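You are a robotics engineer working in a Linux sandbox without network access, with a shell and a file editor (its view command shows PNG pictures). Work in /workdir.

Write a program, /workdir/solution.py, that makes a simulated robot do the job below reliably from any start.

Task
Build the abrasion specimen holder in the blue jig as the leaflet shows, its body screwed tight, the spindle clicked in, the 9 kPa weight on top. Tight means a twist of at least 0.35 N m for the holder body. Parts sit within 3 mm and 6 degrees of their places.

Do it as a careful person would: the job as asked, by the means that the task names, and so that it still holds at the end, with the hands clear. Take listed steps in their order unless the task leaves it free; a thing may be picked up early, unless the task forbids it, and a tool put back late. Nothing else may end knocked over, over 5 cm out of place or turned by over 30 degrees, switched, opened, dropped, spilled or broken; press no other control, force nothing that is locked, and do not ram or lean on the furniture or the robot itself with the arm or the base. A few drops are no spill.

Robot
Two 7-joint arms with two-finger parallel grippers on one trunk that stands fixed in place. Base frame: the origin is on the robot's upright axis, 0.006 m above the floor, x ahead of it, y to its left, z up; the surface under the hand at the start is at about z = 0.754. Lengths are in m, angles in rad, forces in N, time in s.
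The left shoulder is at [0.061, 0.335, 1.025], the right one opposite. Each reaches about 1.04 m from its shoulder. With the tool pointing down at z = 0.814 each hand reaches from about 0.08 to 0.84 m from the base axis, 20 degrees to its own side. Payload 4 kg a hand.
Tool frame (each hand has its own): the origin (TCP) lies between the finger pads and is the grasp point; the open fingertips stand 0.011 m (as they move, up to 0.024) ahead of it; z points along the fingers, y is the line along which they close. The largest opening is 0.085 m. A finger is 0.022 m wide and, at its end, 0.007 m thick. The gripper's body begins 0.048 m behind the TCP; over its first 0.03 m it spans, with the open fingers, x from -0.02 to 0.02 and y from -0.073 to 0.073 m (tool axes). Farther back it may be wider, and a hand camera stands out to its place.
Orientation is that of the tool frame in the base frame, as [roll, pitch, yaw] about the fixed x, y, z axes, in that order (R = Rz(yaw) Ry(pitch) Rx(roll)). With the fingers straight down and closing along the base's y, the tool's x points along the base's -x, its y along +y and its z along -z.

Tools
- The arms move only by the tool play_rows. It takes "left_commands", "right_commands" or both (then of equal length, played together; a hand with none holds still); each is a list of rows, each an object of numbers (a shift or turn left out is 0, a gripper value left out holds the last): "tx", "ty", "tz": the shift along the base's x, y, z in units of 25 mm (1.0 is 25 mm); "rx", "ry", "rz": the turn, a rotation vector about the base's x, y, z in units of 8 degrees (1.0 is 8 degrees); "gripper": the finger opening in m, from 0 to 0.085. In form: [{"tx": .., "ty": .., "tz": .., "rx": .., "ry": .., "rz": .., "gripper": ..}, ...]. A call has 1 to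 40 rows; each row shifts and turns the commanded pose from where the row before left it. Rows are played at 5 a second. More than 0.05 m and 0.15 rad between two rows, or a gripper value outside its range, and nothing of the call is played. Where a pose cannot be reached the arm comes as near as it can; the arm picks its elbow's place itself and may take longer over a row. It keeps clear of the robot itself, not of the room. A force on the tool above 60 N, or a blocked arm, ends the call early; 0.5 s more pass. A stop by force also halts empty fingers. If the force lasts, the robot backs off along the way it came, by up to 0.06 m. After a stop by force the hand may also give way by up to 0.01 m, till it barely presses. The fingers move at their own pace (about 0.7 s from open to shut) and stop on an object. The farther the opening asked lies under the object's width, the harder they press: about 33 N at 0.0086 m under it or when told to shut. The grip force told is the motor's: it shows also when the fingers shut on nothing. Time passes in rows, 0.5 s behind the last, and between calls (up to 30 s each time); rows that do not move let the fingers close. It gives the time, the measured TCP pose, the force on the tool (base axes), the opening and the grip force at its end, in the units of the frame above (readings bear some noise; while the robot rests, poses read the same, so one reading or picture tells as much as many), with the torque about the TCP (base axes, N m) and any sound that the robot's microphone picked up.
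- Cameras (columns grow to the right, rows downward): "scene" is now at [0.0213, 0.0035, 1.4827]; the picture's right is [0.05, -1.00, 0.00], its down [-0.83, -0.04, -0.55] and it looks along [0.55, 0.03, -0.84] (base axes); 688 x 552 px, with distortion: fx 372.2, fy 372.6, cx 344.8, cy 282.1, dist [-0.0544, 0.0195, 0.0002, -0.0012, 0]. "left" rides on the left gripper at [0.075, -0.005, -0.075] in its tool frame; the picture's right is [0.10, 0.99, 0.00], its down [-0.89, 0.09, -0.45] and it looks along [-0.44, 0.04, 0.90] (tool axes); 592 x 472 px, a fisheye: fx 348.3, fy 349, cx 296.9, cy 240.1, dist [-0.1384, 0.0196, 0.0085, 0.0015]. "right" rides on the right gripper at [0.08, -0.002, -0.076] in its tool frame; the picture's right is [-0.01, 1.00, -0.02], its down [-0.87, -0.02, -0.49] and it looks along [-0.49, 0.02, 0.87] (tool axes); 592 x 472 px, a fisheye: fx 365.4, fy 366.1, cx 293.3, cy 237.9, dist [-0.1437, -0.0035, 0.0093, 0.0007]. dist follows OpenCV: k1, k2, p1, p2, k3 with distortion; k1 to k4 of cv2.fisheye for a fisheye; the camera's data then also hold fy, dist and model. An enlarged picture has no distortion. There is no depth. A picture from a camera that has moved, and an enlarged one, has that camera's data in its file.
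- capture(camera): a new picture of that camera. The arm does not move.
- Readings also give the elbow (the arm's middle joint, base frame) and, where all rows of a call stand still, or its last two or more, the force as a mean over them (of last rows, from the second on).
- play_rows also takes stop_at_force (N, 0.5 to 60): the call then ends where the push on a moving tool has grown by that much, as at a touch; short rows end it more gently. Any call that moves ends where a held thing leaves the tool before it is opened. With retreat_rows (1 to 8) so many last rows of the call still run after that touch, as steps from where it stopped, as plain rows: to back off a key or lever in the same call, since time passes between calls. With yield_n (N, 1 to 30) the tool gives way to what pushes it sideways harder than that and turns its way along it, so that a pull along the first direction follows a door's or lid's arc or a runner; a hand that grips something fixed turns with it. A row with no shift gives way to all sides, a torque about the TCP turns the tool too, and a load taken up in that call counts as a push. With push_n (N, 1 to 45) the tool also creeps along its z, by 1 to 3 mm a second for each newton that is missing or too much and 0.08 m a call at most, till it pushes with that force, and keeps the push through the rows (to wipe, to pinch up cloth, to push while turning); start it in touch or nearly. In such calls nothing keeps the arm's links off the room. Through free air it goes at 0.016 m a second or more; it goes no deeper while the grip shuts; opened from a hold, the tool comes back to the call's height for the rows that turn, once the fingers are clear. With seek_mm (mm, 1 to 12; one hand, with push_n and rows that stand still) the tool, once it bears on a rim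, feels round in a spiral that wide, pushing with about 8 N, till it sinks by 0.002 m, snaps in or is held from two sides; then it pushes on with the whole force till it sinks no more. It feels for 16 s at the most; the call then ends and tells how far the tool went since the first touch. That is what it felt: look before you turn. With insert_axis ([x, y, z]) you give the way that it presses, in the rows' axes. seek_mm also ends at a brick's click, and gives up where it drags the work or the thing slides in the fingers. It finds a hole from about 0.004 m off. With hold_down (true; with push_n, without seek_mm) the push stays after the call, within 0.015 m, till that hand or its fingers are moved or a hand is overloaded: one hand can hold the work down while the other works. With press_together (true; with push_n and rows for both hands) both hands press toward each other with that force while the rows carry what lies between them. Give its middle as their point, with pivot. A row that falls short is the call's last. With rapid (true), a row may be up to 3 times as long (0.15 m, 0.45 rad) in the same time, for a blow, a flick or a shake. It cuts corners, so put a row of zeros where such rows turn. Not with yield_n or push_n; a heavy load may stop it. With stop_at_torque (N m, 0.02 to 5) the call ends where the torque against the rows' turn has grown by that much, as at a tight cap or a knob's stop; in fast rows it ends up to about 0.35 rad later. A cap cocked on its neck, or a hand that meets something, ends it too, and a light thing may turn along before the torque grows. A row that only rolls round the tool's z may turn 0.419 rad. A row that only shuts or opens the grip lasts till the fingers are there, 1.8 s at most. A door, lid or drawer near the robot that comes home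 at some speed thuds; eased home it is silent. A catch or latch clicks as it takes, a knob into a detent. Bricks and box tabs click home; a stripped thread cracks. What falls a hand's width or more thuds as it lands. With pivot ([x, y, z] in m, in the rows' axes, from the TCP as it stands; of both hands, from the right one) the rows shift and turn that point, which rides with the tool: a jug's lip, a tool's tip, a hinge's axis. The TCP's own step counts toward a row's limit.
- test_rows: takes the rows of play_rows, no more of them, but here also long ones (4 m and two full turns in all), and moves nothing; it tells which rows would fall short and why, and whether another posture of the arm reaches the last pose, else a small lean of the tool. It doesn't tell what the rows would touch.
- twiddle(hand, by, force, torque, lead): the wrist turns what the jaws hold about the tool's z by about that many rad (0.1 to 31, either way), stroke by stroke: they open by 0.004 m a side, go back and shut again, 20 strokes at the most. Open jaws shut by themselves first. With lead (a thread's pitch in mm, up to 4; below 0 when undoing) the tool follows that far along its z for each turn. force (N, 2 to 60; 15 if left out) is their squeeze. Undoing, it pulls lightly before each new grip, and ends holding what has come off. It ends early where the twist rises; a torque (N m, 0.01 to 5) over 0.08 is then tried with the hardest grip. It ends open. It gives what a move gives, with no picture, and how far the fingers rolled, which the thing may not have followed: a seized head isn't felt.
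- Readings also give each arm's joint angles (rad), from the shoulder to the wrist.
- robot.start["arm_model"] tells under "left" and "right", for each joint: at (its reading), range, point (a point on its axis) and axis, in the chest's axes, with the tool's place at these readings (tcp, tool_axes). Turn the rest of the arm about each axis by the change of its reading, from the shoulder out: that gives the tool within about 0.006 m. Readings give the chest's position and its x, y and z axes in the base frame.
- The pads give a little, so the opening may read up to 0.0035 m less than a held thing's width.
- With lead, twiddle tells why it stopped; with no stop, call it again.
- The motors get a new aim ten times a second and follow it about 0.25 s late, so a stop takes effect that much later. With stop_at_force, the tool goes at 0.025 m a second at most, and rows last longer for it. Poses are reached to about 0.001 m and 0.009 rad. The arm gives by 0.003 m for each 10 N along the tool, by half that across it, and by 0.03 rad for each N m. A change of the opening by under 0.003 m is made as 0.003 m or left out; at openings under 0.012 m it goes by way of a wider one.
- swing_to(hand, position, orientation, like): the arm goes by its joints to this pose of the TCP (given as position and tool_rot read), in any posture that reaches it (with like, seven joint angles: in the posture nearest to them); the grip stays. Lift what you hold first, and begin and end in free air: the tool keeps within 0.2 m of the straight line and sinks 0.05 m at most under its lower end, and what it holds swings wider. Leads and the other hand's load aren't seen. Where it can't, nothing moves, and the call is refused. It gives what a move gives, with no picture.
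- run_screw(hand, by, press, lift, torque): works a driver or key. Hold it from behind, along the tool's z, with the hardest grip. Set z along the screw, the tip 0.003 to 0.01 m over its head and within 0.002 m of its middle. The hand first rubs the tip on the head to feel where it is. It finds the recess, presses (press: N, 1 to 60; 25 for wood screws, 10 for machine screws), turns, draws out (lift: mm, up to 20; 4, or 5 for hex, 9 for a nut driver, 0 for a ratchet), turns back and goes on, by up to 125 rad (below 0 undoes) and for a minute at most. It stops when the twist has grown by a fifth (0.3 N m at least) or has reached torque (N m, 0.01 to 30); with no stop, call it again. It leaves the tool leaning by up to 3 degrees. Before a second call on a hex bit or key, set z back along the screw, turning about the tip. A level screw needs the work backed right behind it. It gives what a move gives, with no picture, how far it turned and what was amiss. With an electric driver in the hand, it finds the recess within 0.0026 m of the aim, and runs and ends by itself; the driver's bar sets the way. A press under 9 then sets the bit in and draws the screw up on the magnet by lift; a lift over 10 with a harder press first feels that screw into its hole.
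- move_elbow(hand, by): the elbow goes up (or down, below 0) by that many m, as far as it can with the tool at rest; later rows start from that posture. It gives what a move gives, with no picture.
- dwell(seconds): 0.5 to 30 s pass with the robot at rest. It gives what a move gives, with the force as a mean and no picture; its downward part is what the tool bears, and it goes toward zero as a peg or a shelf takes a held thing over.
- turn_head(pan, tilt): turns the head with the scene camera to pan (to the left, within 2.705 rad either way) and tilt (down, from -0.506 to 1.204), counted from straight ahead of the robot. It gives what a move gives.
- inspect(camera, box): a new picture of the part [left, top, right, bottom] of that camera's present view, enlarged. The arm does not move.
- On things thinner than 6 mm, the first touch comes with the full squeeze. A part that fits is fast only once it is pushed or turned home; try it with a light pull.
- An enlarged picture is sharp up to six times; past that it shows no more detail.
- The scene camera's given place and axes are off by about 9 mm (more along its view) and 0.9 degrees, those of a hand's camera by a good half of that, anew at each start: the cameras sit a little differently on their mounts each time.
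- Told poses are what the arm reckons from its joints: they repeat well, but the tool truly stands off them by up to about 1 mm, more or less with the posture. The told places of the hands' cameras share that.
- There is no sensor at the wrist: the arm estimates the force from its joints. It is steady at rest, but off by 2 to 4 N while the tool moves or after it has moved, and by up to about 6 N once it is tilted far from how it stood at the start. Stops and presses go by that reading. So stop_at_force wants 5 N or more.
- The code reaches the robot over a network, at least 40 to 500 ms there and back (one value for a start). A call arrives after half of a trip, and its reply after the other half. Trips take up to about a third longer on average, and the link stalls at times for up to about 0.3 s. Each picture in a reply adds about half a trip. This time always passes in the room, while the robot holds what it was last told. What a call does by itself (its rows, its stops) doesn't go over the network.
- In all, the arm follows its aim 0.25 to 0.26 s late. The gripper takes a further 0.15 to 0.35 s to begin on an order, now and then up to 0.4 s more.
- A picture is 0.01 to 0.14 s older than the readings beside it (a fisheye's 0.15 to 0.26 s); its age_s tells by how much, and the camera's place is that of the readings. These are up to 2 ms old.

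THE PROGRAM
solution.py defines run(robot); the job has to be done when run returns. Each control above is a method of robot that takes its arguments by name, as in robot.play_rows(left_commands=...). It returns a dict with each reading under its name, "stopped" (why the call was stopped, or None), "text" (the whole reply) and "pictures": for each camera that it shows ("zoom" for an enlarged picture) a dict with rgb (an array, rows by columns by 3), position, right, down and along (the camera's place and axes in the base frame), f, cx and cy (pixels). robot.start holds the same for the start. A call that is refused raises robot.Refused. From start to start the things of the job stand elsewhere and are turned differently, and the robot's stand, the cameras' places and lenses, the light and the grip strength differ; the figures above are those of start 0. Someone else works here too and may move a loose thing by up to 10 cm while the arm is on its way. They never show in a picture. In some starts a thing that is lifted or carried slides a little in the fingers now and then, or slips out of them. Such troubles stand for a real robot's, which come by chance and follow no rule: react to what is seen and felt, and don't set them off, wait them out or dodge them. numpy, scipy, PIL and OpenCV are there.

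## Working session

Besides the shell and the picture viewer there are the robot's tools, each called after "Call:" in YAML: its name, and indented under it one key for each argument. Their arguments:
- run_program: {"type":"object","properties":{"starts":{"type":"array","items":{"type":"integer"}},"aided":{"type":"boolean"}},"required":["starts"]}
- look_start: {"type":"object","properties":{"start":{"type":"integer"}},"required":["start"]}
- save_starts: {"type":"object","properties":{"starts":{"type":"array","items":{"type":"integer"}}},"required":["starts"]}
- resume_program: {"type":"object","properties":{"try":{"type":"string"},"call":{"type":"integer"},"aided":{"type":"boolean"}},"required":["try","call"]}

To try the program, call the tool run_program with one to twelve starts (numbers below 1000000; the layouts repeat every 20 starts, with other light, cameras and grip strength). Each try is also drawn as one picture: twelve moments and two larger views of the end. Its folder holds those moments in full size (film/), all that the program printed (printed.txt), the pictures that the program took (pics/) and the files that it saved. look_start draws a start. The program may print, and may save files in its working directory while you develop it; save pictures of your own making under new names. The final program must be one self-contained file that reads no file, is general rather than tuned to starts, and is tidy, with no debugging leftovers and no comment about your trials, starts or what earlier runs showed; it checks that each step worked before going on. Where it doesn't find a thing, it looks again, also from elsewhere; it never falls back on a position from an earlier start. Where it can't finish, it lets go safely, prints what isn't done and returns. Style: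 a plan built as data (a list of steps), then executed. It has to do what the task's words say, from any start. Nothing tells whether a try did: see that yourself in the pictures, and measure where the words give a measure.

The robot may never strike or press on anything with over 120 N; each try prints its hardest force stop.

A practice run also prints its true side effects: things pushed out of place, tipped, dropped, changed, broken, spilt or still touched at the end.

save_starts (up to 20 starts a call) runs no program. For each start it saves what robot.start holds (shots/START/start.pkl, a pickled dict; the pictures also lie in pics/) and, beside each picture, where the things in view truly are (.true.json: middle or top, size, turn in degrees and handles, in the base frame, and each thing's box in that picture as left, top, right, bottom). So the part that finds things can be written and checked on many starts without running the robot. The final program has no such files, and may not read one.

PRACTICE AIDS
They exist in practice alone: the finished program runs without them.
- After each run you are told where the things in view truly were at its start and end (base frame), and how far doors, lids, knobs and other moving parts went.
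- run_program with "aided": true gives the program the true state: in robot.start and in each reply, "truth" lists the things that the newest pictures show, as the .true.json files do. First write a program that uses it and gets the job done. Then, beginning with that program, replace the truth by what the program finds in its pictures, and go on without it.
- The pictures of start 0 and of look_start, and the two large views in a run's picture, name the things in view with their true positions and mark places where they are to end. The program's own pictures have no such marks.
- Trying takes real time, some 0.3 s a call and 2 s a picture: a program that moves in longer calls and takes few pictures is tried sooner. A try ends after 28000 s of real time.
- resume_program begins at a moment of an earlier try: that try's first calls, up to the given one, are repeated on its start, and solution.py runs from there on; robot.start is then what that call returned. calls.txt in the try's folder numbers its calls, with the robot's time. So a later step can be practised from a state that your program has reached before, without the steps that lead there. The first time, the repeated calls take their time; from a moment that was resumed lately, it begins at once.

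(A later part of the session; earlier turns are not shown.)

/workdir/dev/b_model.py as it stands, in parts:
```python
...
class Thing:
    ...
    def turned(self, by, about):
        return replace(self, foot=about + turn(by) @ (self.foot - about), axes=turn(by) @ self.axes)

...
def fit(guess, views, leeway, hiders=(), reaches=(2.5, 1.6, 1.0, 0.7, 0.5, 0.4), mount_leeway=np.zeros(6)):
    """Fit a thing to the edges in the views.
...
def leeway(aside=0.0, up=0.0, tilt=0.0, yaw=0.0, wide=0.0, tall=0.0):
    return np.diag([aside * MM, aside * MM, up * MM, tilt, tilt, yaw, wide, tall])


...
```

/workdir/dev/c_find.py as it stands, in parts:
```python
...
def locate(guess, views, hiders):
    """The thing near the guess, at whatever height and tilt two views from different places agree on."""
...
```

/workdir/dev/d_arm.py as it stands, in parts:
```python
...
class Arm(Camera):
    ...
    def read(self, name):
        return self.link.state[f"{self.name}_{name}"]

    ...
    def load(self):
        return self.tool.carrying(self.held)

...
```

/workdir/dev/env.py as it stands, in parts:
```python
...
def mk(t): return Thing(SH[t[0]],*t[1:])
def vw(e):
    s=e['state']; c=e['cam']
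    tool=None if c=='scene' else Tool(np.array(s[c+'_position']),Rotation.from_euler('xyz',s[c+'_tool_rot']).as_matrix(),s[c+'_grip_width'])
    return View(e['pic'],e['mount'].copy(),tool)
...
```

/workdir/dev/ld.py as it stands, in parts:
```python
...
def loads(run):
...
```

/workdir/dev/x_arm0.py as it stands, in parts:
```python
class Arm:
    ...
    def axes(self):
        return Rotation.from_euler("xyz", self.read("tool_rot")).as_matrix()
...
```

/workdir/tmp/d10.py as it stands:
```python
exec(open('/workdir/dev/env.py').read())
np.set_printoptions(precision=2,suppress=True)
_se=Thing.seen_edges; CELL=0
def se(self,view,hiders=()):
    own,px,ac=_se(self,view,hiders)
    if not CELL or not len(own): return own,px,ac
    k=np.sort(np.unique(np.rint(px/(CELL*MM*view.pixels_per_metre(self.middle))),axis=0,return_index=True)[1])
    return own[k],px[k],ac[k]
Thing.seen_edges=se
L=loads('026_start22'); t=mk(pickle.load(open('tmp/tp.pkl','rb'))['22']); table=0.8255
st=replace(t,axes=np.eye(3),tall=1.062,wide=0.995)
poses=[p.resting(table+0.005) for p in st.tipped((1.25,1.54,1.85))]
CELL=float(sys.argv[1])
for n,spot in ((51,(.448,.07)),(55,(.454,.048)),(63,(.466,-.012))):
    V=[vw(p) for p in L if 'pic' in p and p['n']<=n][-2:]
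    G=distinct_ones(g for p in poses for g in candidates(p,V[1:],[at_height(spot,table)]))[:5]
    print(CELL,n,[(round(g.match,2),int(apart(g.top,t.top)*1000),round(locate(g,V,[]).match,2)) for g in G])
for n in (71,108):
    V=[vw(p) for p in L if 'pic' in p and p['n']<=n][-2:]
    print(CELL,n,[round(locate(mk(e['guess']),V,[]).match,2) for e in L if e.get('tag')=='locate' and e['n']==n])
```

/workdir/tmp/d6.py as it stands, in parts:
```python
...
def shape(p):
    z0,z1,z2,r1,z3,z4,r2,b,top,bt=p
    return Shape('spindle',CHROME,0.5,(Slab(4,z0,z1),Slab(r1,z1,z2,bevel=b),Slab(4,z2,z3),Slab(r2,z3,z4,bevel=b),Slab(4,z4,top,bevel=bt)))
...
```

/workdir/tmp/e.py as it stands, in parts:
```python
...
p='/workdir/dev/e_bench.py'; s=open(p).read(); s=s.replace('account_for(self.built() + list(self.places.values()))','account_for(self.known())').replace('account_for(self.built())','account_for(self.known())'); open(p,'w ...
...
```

```bash
cd /workdir && cat > tmp/d11.py <<'E'
exec(open('/workdir/tmp/d10.py').read().split("L=loads")[0])
import collections
R=collections.defaultdict(list)
for run in ('019_start36','019_start37','019_start38','019_start24','019_start32'):
    L=loads(run)
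    for e in [e for e in L if e.get('tag')=='locate']:
        P=[p for p in L if 'pic' in p and p['n']<=e['n']][-2:]; V=[vw(p) for p in P]; r=[]
        for CELL in (0,1.5): r.append(locate(mk(e['guess']),V,[]))
        R[r[0].shape.name].append('%.2f>%.2f(%.1f)'%(r[0].match,r[1].match,np.linalg.norm(r[0].foot-r[1].foot)*1000))
for k in R: print(k,*R[k])
L=loads('026_start22'); t=mk(pickle.load(open('tmp/tp.pkl','rb'))['22'])
for n in (51,55,63):
    V=[vw(p) for p in L if 'pic' in p and p['n']<=n][-2:]
    for g in (t,t.turned(np.pi*t.axes[:,0],t.middle)):
        f=locate(g,V,[]); print(n,'%.2f'%f.match,[round(fit(f,V,leeway(aside=1,up=1),reaches=(r,)).match,2) for r in (0.55,0.7)],end=' ')
    print()
E
python tmp/d11.py
```

```text
clamp ring 0.83>0.83(0.0) 0.78>0.79(0.0) 0.80>0.80(0.0) 0.81>0.81(0.0) 0.76>0.76(0.0)
cloth specimen 0.92>0.93(0.0) 0.85>0.90(0.0) 0.90>0.92(0.0) 0.84>0.90(0.0) 0.80>0.88(0.2)
foam disc 0.90>0.92(0.1) 0.93>0.97(0.0) 0.94>0.95(0.0) 0.91>0.92(0.0) 0.94>0.96(0.0)
brass insert 0.84>0.85(0.0) 0.80>0.81(0.0) 0.79>0.80(0.0) 0.82>0.81(0.0) 0.82>0.83(0.0)
holder body 0.74>0.75(0.5) 0.74>0.76(0.0) 0.73>0.74(0.0) 0.72>0.72(0.2) 0.74>0.73(0.0) 0.76>0.75(0.2)
spindle 0.73>0.74(0.7) 0.71>0.75(0.8) 0.77>0.79(0.1) 0.67>0.70(0.9) 0.79>0.83(0.4)
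9 kPa weight 0.77>0.75(0.3) 0.76>0.80(0.0) 0.79>0.80(0.1) 0.78>0.77(0.0) 0.76>0.77(0.1)
51 0.50 [0.6, 0.67] 51 0.41 [0.49, 0.55] 
55 0.52 [0.6, 0.68] 55 0.39 [0.46, 0.54] 
63 0.55 [0.63, 0.7] 63 0.39 [0.45, 0.51] 
```

```bash
cd /workdir && wc -l dev/*.py && cat dev/mk.sh
```

```text
   179 dev/a_geo.py
   331 dev/b_model.py
    41 dev/base0.py
   204 dev/c_find.py
   273 dev/d_arm.py
   336 dev/e_bench.py
     4 dev/ed.py
    22 dev/env.py
   405 dev/f_steps.py
    56 dev/ld.py
    14 dev/mont.py
    24 dev/res.py
     6 dev/show.py
    81 dev/x_arm0.py
    39 dev/x_disc.py
    56 dev/x_exp1.py
    19 dev/x_fault.py
    24 dev/x_jig0.py
    81 dev/z_dbg.py
  2195 total
cd /workdir; cat dev/a_geo.py dev/b_model.py dev/c_find.py dev/d_arm.py dev/e_bench.py dev/f_steps.py dev/z_dbg.py - > solution.py; python -m pyflakes solution.py 2>/dev/null | grep -v redefinition; python -c "import solution"
```

```bash
cd /workdir && cat dev/a_geo.py dev/b_model.py
```

```text
import itertools
from contextlib import suppress
from dataclasses import dataclass, replace
from functools import cached_property, lru_cache
from typing import Callable

import cv2
import numpy as np
from scipy import ndimage
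from scipy.spatial.transform import Rotation

MM = 0.001
UP = np.array([0.0, 0.0, 1.0])


class Setback(Exception):
    """Something did not go as intended; the step may be tried again."""


# ---------------------------------------------------------------- geometry

def wrap(angle, period=2 * np.pi):
    return (angle + period / 2) % period - period / 2


def turn(vector):
    return Rotation.from_rotvec(vector).as_matrix()


def turn_between(start, end):
    return Rotation.from_matrix(end @ start.T).as_rotvec()


def unit(vectors):
    return vectors / (np.linalg.norm(vectors, axis=-1, keepdims=True) + 1e-12)


def upright(axis):
    """The least turn that brings an axis upright."""
    return turn(unit(np.cross(axis, UP)) * np.arccos(np.clip(axis[2], -1, 1)))


def bearing(vector):
    return float(np.arctan2(vector[1], vector[0]))


def level(angle):
    return np.array([np.cos(angle), np.sin(angle), 0.0])


def circle(count):
    return np.array([level(angle) for angle in np.arange(count) * 2 * np.pi / count])


def at_height(point, z):
    return np.array([point[0], point[1], z])


def apart(a, b):
    return float(np.hypot(a[0] - b[0], a[1] - b[1]))


def tool_axes(heading, lean=0.0):
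    """Fingers down with the camera towards heading, then leaned about the closing line."""
    return turn(UP * heading) @ np.diag([1.0, -1.0, -1.0]) @ turn([0.0, lean, 0.0])


class View:
    """A picture and its camera; mount corrects the told place (three shifts, three turns)."""

    def __init__(self, picture, mount=None, tool=None):
        self.data = picture
        self.rgb = np.asarray(picture["rgb"])
        self.mount = np.zeros(6) if mount is None else mount
        self.tool = tool
        self.edge_fields = {}
        self.masks = {}

    @cached_property
    def tones(self):
        return np.log(cv2.GaussianBlur(self.rgb.astype(np.float32), (0, 0), 0.9) + 30)

    @cached_property
    def hues(self):
        """Per pixel: red over green, green over blue, and lightness."""
        red, green, blue = np.moveaxis(cv2.blur(self.tones, (3, 3)), -1, 0)
        return np.dstack([red - green, green - blue, (red + green + blue) / 3])

    def mask(self, colour):
        """Where the hues lie within the colour's bounds."""
        if colour not in self.masks:
            low, high = np.transpose(colour)
            self.masks[colour] = np.all((self.hues > low) & (self.hues < high), axis=-1)
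        return self.masks[colour]

    @cached_property
    def burnt_out(self):
        return np.sum(self.rgb > 245, axis=-1) > 1

    @cached_property
    def grain(self):
        return max(2.0 * float(np.median(np.linalg.norm(np.gradient(self.tones, axis=0), axis=-1))), 0.008)

    def edge_field(self, blur):
        """Per pixel a complex number: its size tells how distinct an edge is, its angle twice the edge's normal."""
        if blur not in self.edge_fields:
            down, right = np.gradient(cv2.GaussianBlur(self.tones, (0, 0), blur * 0.8), axis=(0, 1))
            doubled = np.sum((right + 1j * down)**2, axis=-1)
            self.edge_fields[blur] = doubled / (abs(doubled) + (1.5 * self.grain)**2 / blur)
        return self.edge_fields[blur]

    def camera(self):
        axes = np.array([self.data["right"], self.data["down"], self.data["along"]]).T
        return np.asarray(self.data["position"]) + axes @ self.mount[:3], axes @ turn(self.mount[3:])

    def project(self, points):
        eye, axes = self.camera()
        x, y, z = np.moveaxis((np.asarray(points) - eye) @ axes, -1, 0)
        k = self.data.get("dist")
        if self.data.get("model") == "fisheye":
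            r = np.hypot(x, y) + 1e-12
            t = np.minimum(np.arctan2(r, z), 1.35)
            gain = t * (1 + k[0] * t**2 + k[1] * t**4 + k[2] * t**6 + k[3] * t**8) / r
            a, b = x * gain, y * gain
        else:
            a, b = x / np.maximum(z, 1e-3), y / np.maximum(z, 1e-3)
            if k is not None:
                r2 = a * a + b * b
                gain = 1 + k[0] * r2 + k[1] * r2**2 + k[4] * r2**3
                a, b = (a * gain + 2 * k[2] * a * b + k[3] * (r2 + 2 * a * a),
                        b * gain + k[2] * (r2 + 2 * b * b) + 2 * k[3] * a * b)
        return np.stack([self.data["f"] * a + self.data["cx"],
                         self.data.get("fy", self.data["f"]) * b + self.data["cy"]], axis=-1)

    def rays(self, pixels):
        d = self.data
        lens = np.array([[d["f"], 0, d["cx"]], [0, d.get("fy", d["f"]), d["cy"]], [0, 0, 1]], float)
        pixels = np.asarray(pixels, float).reshape(-1, 1, 2)
        undo = cv2.fisheye.undistortPoints if d.get("model") == "fisheye" else cv2.undistortPoints
        flat = undo(pixels, lens, np.asarray(d.get("dist", np.zeros(4)), float)).reshape(-1, 2)
        return unit(np.c_[flat, np.ones(len(flat))] @ self.camera()[1].T)

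    def on_plane(self, pixels, z):
        eye, rays = self.camera()[0], self.rays(pixels)
        return eye + rays * ((z - eye[2]) / np.minimum(rays[:, 2:], -1e-3))

    def pixels_per_metre(self, point):
        eye, axes = self.camera()
        return self.data["f"] / max((point - eye) @ axes[:, 2], 0.02)

    def holds(self, pixels, margin=0.0):
        size = np.array(self.rgb.shape[1::-1]) - 1
        return np.all((pixels >= margin) & (pixels <= size - margin), axis=-1)

    def pick(self, image, pixels):
        """The values of a picture-sized array at the pixels; zero outside it."""
        inside = self.holds(pixels)
        index = np.rint(pixels * inside[..., None]).astype(int)
        values = image[index[..., 1], index[..., 0]]
        values[~inside] = 0
        return values

    def sample(self, image, points):
        return self.pick(image, self.project(points))


def plane_grid(centre, half, pitch):
    steps = np.arange(-round(half / pitch), round(half / pitch) + 1) * pitch
    x, y = np.meshgrid(steps, steps, indexing="ij")
    return np.stack([x, y, np.zeros_like(x)], axis=-1) + centre


def crossing(eyes, rays):
    """The point nearest to several rays, and its largest distance from them."""
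    across = [np.eye(3) - np.outer(ray, ray) for ray in rays]
    point = np.linalg.lstsq(sum(across), sum(a @ e for a, e in zip(across, eyes)), rcond=None)[0]
    return point, max(np.linalg.norm(a @ (point - e)) for a, e in zip(across, eyes))


# ---------------------------------------------------------------- shapes (nominal sizes in mm)

@dataclass(frozen=True)
class Slab:
    """A round or many-sided layer of a part, with an optional bore and chamfers at its top."""
    outer: float
    low: float
    high: float
    inner: float = 0.0
    bevel: float = 0.0
    lead_in: float = 0.0
    sides: int = 0
    bore_sides: int = 0
    aspect: float = 1.0

    def spread(self, x, y, sides):
        if not sides:
            return np.hypot(x, y)
        angles = np.arange(sides // 2) * 2 * np.pi / sides
        return np.max([abs(x * np.cos(a) + y / self.aspect * np.sin(a)) for a in angles], axis=0)

    def contains(self, points):
        x, y, z = np.moveaxis(points, -1, 0)
        depth = self.high - z
        inside = (z > self.low) & (depth > 0)
        inside &= self.spread(x, y, self.sides) < self.outer - 0.15 - np.maximum(self.bevel - depth, 0)
        if self.inner:
            inside &= self.spread(x, y, self.bore_sides) > self.inner + 0.15 + np.maximum(self.lead_in - depth, 0)
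        return inside

    def loops(self):
        outer = {(self.outer, self.low), (self.outer, self.high - self.bevel), (self.outer - self.bevel, self.high)}
        inner = {(self.inner, self.high - self.lead_in), (self.inner + self.lead_in, self.high)}
        has_rim = self.inner and self.sides == self.bore_sides
        return ([(*loop, self.sides) for loop in sorted(outer)]
                + [(*loop, self.bore_sides) for loop in sorted(inner) if has_rim])

    def loop_points(self, radius, z, sides):
        if not sides:
            outward = circle(int(24 + 2 * radius))
            return radius * outward + z * UP, np.cross(UP, outward)
        outward = np.repeat(circle(sides), 16, axis=0)
        along = np.cross(UP, outward)
        shares = np.tile(np.linspace(-0.9, 0.9, 16), sides)[:, None] * np.tan(np.pi / sides)
        return radius * (outward + shares * along) * [1, self.aspect, 1] + z * UP, along

    def edges(self, eye):
        """Points and directions along the rims, and along the flanks as they show from the eye."""
        edges = [self.loop_points(*loop) for loop in self.loops()]
        distance = np.hypot(eye[0], eye[1])
        if not self.sides and self.high - self.low > 5 and distance > 1.2 * self.outer:
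            heights = np.arange(self.low + 1, self.high - self.bevel - 0.5, 1.5)[:, None] * UP
            for side in (-1, 1):
                flank = self.outer * level(bearing(eye) + side * np.arccos(self.outer / distance))
                edges.append((flank + heights, np.tile(UP, (len(heights), 1))))
        return edges


@dataclass(frozen=True)
class Shape:
    """A part's name, the bounds of its hues (see View.hues), the match that proves it, and its layers."""
    name: str
    colour: tuple
    proof: float
    slabs: tuple

    @property
    def height(self):
        return max(slab.high for slab in self.slabs)

    @property
    def radius(self):
        return max(slab.outer / (np.cos(np.pi / slab.sides) if slab.sides else 1) for slab in self.slabs)

    @cached_property
    def rims(self):
        return np.vstack([slab.loop_points(slab.outer, z, slab.sides)[0]
                          for slab in self.slabs for z in (slab.low, slab.high)])


BLUE = ((-1.4, -0.04), (-1.0, 0.05), (3.5, 5.7))
RED = ((0.3, 1.4), (-0.5, 0.5), (3.55, 5.5))
YELLOW = ((-0.15, 0.22), (0.2, 1.0), (3.9, 5.7))
BRASS = ((0.0, 0.45), (0.28, 1.4), (3.8, 5.6))
BLACK = ((-0.15, 0.15), (-0.22, 0.2), (3.3, 4.7))
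STEEL = ((-0.17, 0.15), (-0.2, 0.22), (4.3, 5.7))
CHROME = ((-0.2, 0.2), (-0.2, 0.22), (3.9, 5.7))

JIG = Shape("jig", BLUE, 0.5, (
    Slab(49.3, -9, 0, sides=4, aspect=0.898), Slab(33, 0, 6.3, inner=25.5, lead_in=2, sides=6, bore_sides=6)))
RING = Shape("clamp ring", STEEL, 0.55, (
    Slab(25, 0, 7, inner=19.7, sides=6), Slab(19.7, 0, 2.8, inner=14.1), Slab(22.7, 7, 17.4, inner=19.7, lead_in=1.5)))
CLOTH = Shape("cloth specimen", RED, 0.55, (Slab(19, 0, 1.5),))
FOAM = Shape("foam disc", YELLOW, 0.68, (Slab(19, 0, 3),))
INSERT = Shape("brass insert", BRASS, 0.6, (Slab(18.5, 0, 3.3), Slab(7, 3.3, 25.6, bevel=1.3)))
BODY = Shape("holder body", BLACK, 0.52, (Slab(27.9, 0, 14.8), Slab(12.5, 14.8, 39, inner=4.3, lead_in=1.2)))
SPINDLE = Shape("spindle", CHROME, 0.5, (
    Slab(4, 0.7, 12.9), Slab(7.5, 12.9, 16.9, bevel=0.5), Slab(4, 16.9, 64.9), Slab(9, 64.9, 69, bevel=0.5),
    Slab(4, 69, 101, bevel=1.5)))
WEIGHT = Shape("9 kPa weight", STEEL, 0.56, (Slab(27.8, 0, 21, inner=4.5, lead_in=1.5),))
THICK_WEIGHT = Shape("12 kPa weight", STEEL, 0.56, (Slab(27.8, 0, 30, inner=4.5, lead_in=1.5),))


@dataclass(frozen=True, eq=False)
class Thing:
    """A shape at a place: the middle of its foot, its axes, and its scale in width and in height."""
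    shape: Shape
    foot: np.ndarray
    axes: np.ndarray
    wide: float
    tall: float
    match: float = 0.0

    @property
    def scale(self):
        return MM * np.array([self.wide, self.wide, self.tall])

    @property
    def radius(self):
        return self.shape.radius * self.wide * MM

    @property
    def proven(self):
        return self.match > self.shape.proof

    @property
    def tilt(self):
        return float(np.arccos(np.clip(self.axes[2, 2], -1, 1)))

    @property
    def fallen(self):
        return self.tilt > 1.0

    @property
    def yaw(self):
        return bearing(self.axes[:, 0])

    @property
    def middle(self):
        return self.on_axis(self.shape.height / 2)

    @property
    def top(self):
        return self.on_axis(self.shape.height)

    def on_axis(self, height):
        return self.to_base(UP * height)

    def to_base(self, points):
        return self.foot + (points * self.scale) @ self.axes.T

    def to_own(self, points):
        return (points - self.foot) @ self.axes / self.scale

    def contains(self, points):
        own = self.to_own(points)
        inside = (own[..., 2] < self.shape.height) & (abs(own[..., 0]) < self.shape.radius)
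        own = own[inside]
        inside[inside] = np.any([slab.contains(own) for slab in self.shape.slabs], axis=0)
        return inside

    def changed(self, by):
        """Shifted (three numbers), turned (three) and rescaled (two)."""
        return replace(self, foot=self.foot + by[:3], axes=turn(by[3:6]) @ self.axes,
                       wide=self.wide + by[6], tall=self.tall + by[7])

    def raised(self, by):
        return replace(self, foot=self.foot + UP * by)

    def turned(self, by, about):
        return replace(self, foot=about + turn(by) @ (self.foot - about), axes=turn(by) @ self.axes)

    def resting(self, z):
        return self.raised(z - self.hull()[:, 2].min())

    def righted(self):
        return self.turned(turn_between(np.eye(3), upright(self.axes[:, 2])), self.middle)

    def tipped(self, tilts):
        """The thing tipped about its middle by each of the tilts, to all sides."""
        reach = max(self.shape.radius, self.shape.height)
        return [self.turned(side * tilt, self.middle)
                for tilt in tilts for side in circle(int(4 + 0.4 * reach * min(tilt, 1.6)))]

    def hull(self):
        return self.to_base(self.shape.rims)

    def skin(self):
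        """Some points on the top face of each layer."""
        return self.to_base(np.vstack([circle(5) * (2 * slab.outer + slab.inner) / 3 + UP * slab.high
                                       for slab in self.shape.slabs]))

    def seen_edges(self, view, hiders=()):
        """The edge points in sight (own frame), their pixels, and the directions across them in the picture."""
        eye = view.camera()[0]
        edges = [edge for slab in self.shape.slabs for edge in slab.edges(self.to_own(eye))]
        own, along = (np.vstack(column) for column in zip(*edges))
        points = self.to_base(own)
        pixels = view.project(points)
        seen = view.holds(pixels, 4) & in_sight(view, points, (self, *hiders))
        across = unit(view.project(self.to_base(own + 0.1 * along)) - pixels)[:, ::-1] * [1, -1]
        return own[seen], pixels[seen], across[seen]


SIGHT_STEPS = np.r_[np.arange(0.5, 10, 0.7), np.arange(10, 130, 2.5)] * MM


def in_sight(view, points, hiders):
    """Which points are hidden neither by the hiders nor by the fingers of the hand that looks."""
    sight = points[:, None] + unit(view.camera()[0] - points)[:, None] * SIGHT_STEPS[:, None]
    return ~np.any([body.contains(sight) for body in (*hiders, view.tool) if body], axis=(0, 2))


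# ---------------------------------------------------------------- fitting shapes to pictures

VIEW_SLACK = 0.25       # mm by which a single view may be off
DICE = np.random.default_rng(0)


def nearest_edges(view, pixels, across, reach):
    """For each pixel, the offset across to the likeliest edge in the picture, and how distinct that is."""
    steps = np.arange(-np.ceil(reach) - 2, np.ceil(reach) + 3)
    beside = np.linspace(-3, 3, 5)[:, None] * (across[:, ::-1] * [-1, 1])[:, None, None]
    grid = (pixels[:, None, None] + steps[:, None, None] * across[:, None, None] + beside).astype(np.float32)
    strips = cv2.remap(view.tones, grid.reshape(len(pixels), -1, 2), None, cv2.INTER_LINEAR,
                       borderMode=cv2.BORDER_REPLICATE)
    profile = strips.reshape(*grid.shape[:3], 3).mean(axis=2)
    slope = np.linalg.norm(profile[:, 2:] - profile[:, :-2], axis=-1) / 2
    before, here, after = slope[:, :-2], slope[:, 1:-1], slope[:, 2:]
    distinct = ((here >= before) & (here > after)) * here**2 / (here**2 + view.grain**2)
    best = np.arange(len(pixels)), np.argmax(distinct * here**0.25 * np.exp(-(steps[2:-2] / reach)**2), axis=1)
    bend = np.minimum(before[best] - 2 * here[best] + after[best], -1e-9)
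    return steps[2:-2][best[1]] + np.clip(0.5 * (before[best] - after[best]) / bend, -1, 1), distinct[best]


def fit(guess, views, leeway, hiders=(), reaches=(2.5, 1.6, 1.0, 0.7, 0.5, 0.4), mount_leeway=np.zeros(6)):
    """Fit a thing to the edges in the views.

    The columns of leeway are the changes (see Thing.changed) that count as one standard deviation.
    With mount_leeway, the camera mount that the views share is corrected too, in place.
    """
    own_count = leeway.shape[1]
    shared = own_count + 6
    mount = views[0].mount
    first_mount = mount.copy()
    state = np.zeros(shared + 2 * len(views))
    thing, match = guess, 0.0
    for reach in reaches:
        slopes, misses, weights = [], [], []
        for index, view in enumerate(views):
            own, pixels, across = thing.seen_edges(view, hiders)
            if len(own) < 10:
                return replace(guess, match=0.0)
            gain = view.pixels_per_metre(thing.middle) * MM
            slack = slice(shared + 2 * index, shared + 2 * index + 2)
            offsets, distinct = nearest_edges(view, pixels + state[slack] * VIEW_SLACK * gain, across,
                                              max(reach * gain, 1.5))
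            moved = [view.project(thing.changed(0.01 * change).to_base(own)) for change in leeway.T]
            moved += [View(view.data, view.mount + 0.01 * change).project(thing.to_base(own))
                      for change in np.diag(mount_leeway)]
            slope = np.zeros((len(own), len(state)))
            slope[:, :shared] = np.sum((np.array(moved) - pixels) * across, axis=-1).T / (0.01 * gain)
            slope[:, slack] = across * VIEW_SLACK
            slopes.append(slope)
            misses.append(offsets / gain)
            weights.append(distinct)
        slope, miss, distinct = np.vstack(slopes), np.concatenate(misses), np.concatenate(weights)
        step = np.zeros(len(state))
        for _ in range(4):
            weight = distinct / (1 + ((miss - slope @ step) / (0.35 * reach))**2) / max(reach, 0.5)**2
            step = np.linalg.solve(slope.T * weight @ slope + np.eye(len(state)), slope.T @ (weight * miss) - state)
        state += step
        thing = guess.changed(leeway @ state[:own_count])
        mount[:] = first_mount + mount_leeway * state[own_count:shared]
        match = float(np.mean(distinct * np.exp(-((miss - slope @ step) / (0.8 * reach))**2)))
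    return replace(thing, match=match)


def leeway(aside=0.0, up=0.0, tilt=0.0, yaw=0.0, wide=0.0, tall=0.0):
    return np.diag([aside * MM, aside * MM, up * MM, tilt, tilt, yaw, wide, tall])


def edge_evidence(view, pixels, across, blur):
    """How well edges show at these pixels in these directions, from 0 to 1; averaged over the last axis."""
    wanted = (across[..., 0] + 1j * across[..., 1])**2
    return np.mean((view.pick(view.edge_field(blur), pixels) * np.conj(wanted)).real, axis=-1)


def slide(guess, view, reach, hiders=(), yaws=(0.0,), pitch=0.8 * MM):
    """The guess, shifted level (and turned by one of the yaws) to where its colour and edges show best."""
    blur = max(1, round(0.5 * pitch * view.pixels_per_metre(guess.middle)))
    tries = [replace(guess, match=0.0)]
    for yaw in yaws:
        thing = replace(guess, axes=guess.axes @ turn(UP * yaw))
        own, _, across = thing.seen_edges(view, hiders)
        shifts = plane_grid(np.zeros(3), reach, pitch).reshape(-1, 3)
        coloured = view.sample(view.mask(guess.shape.colour) | view.burnt_out, thing.skin() + shifts[:, None])
        shifts = shifts[coloured.mean(axis=1) > 0.35]
        if len(own) < 10 or not len(shifts):
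            continue
        for count in (25, 200):
            some = np.linspace(0, len(own) - 1, count).astype(int)
            scores = edge_evidence(view, view.project(thing.to_base(own[some]) + shifts[:, None]), across[some], blur)
            shifts = shifts[np.argsort(-scores)[:100]]
        tries.append(replace(thing, foot=thing.foot + shifts[0], match=float(scores.max())))
    return best(tries)


def hunt(guess, views, leeway, hiders=(), count=1500):
    """The guess, shifted and turned to where its edges show best, by ever closer trials round the best so far."""
    edges = [guess.seen_edges(view, hiders) for view in views]
    if min(len(own) for own, _, _ in edges) < 10:
        return replace(guess, match=0.0)
    leaders = np.zeros((30, 6))
    for spread, blur in ((1.0, 1.2), (0.5, 1.2), (0.3, 0.8), (0.15, 0.5), (0.07, 0.5)):
        trials = DICE.choice(leaders, count) + spread * DICE.normal(size=(count, 6)) @ leeway[:6, :6]
        scores = np.zeros(count)
        for view, (own, _, across) in zip(views, edges):
            some = np.linspace(0, len(own) - 1, 90).astype(int)
            points = np.einsum("nij,kj->nki", turn(trials[:, 3:]), guess.to_base(own[some]) - guess.middle)
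            scores += edge_evidence(view, view.project(guess.middle + trials[:, None, :3] + points), across[some],
                                    max(1, round(blur * MM * view.pixels_per_metre(guess.middle)))) / len(views)
        leaders = trials[np.argsort(-scores)[:30]]
    thing = guess.turned(leaders[0, 3:], guess.middle)
    return replace(thing, foot=thing.foot + leaders[0, :3], match=float(scores.max()))


def best(things):
    return max(things, key=lambda thing: thing.match)
```

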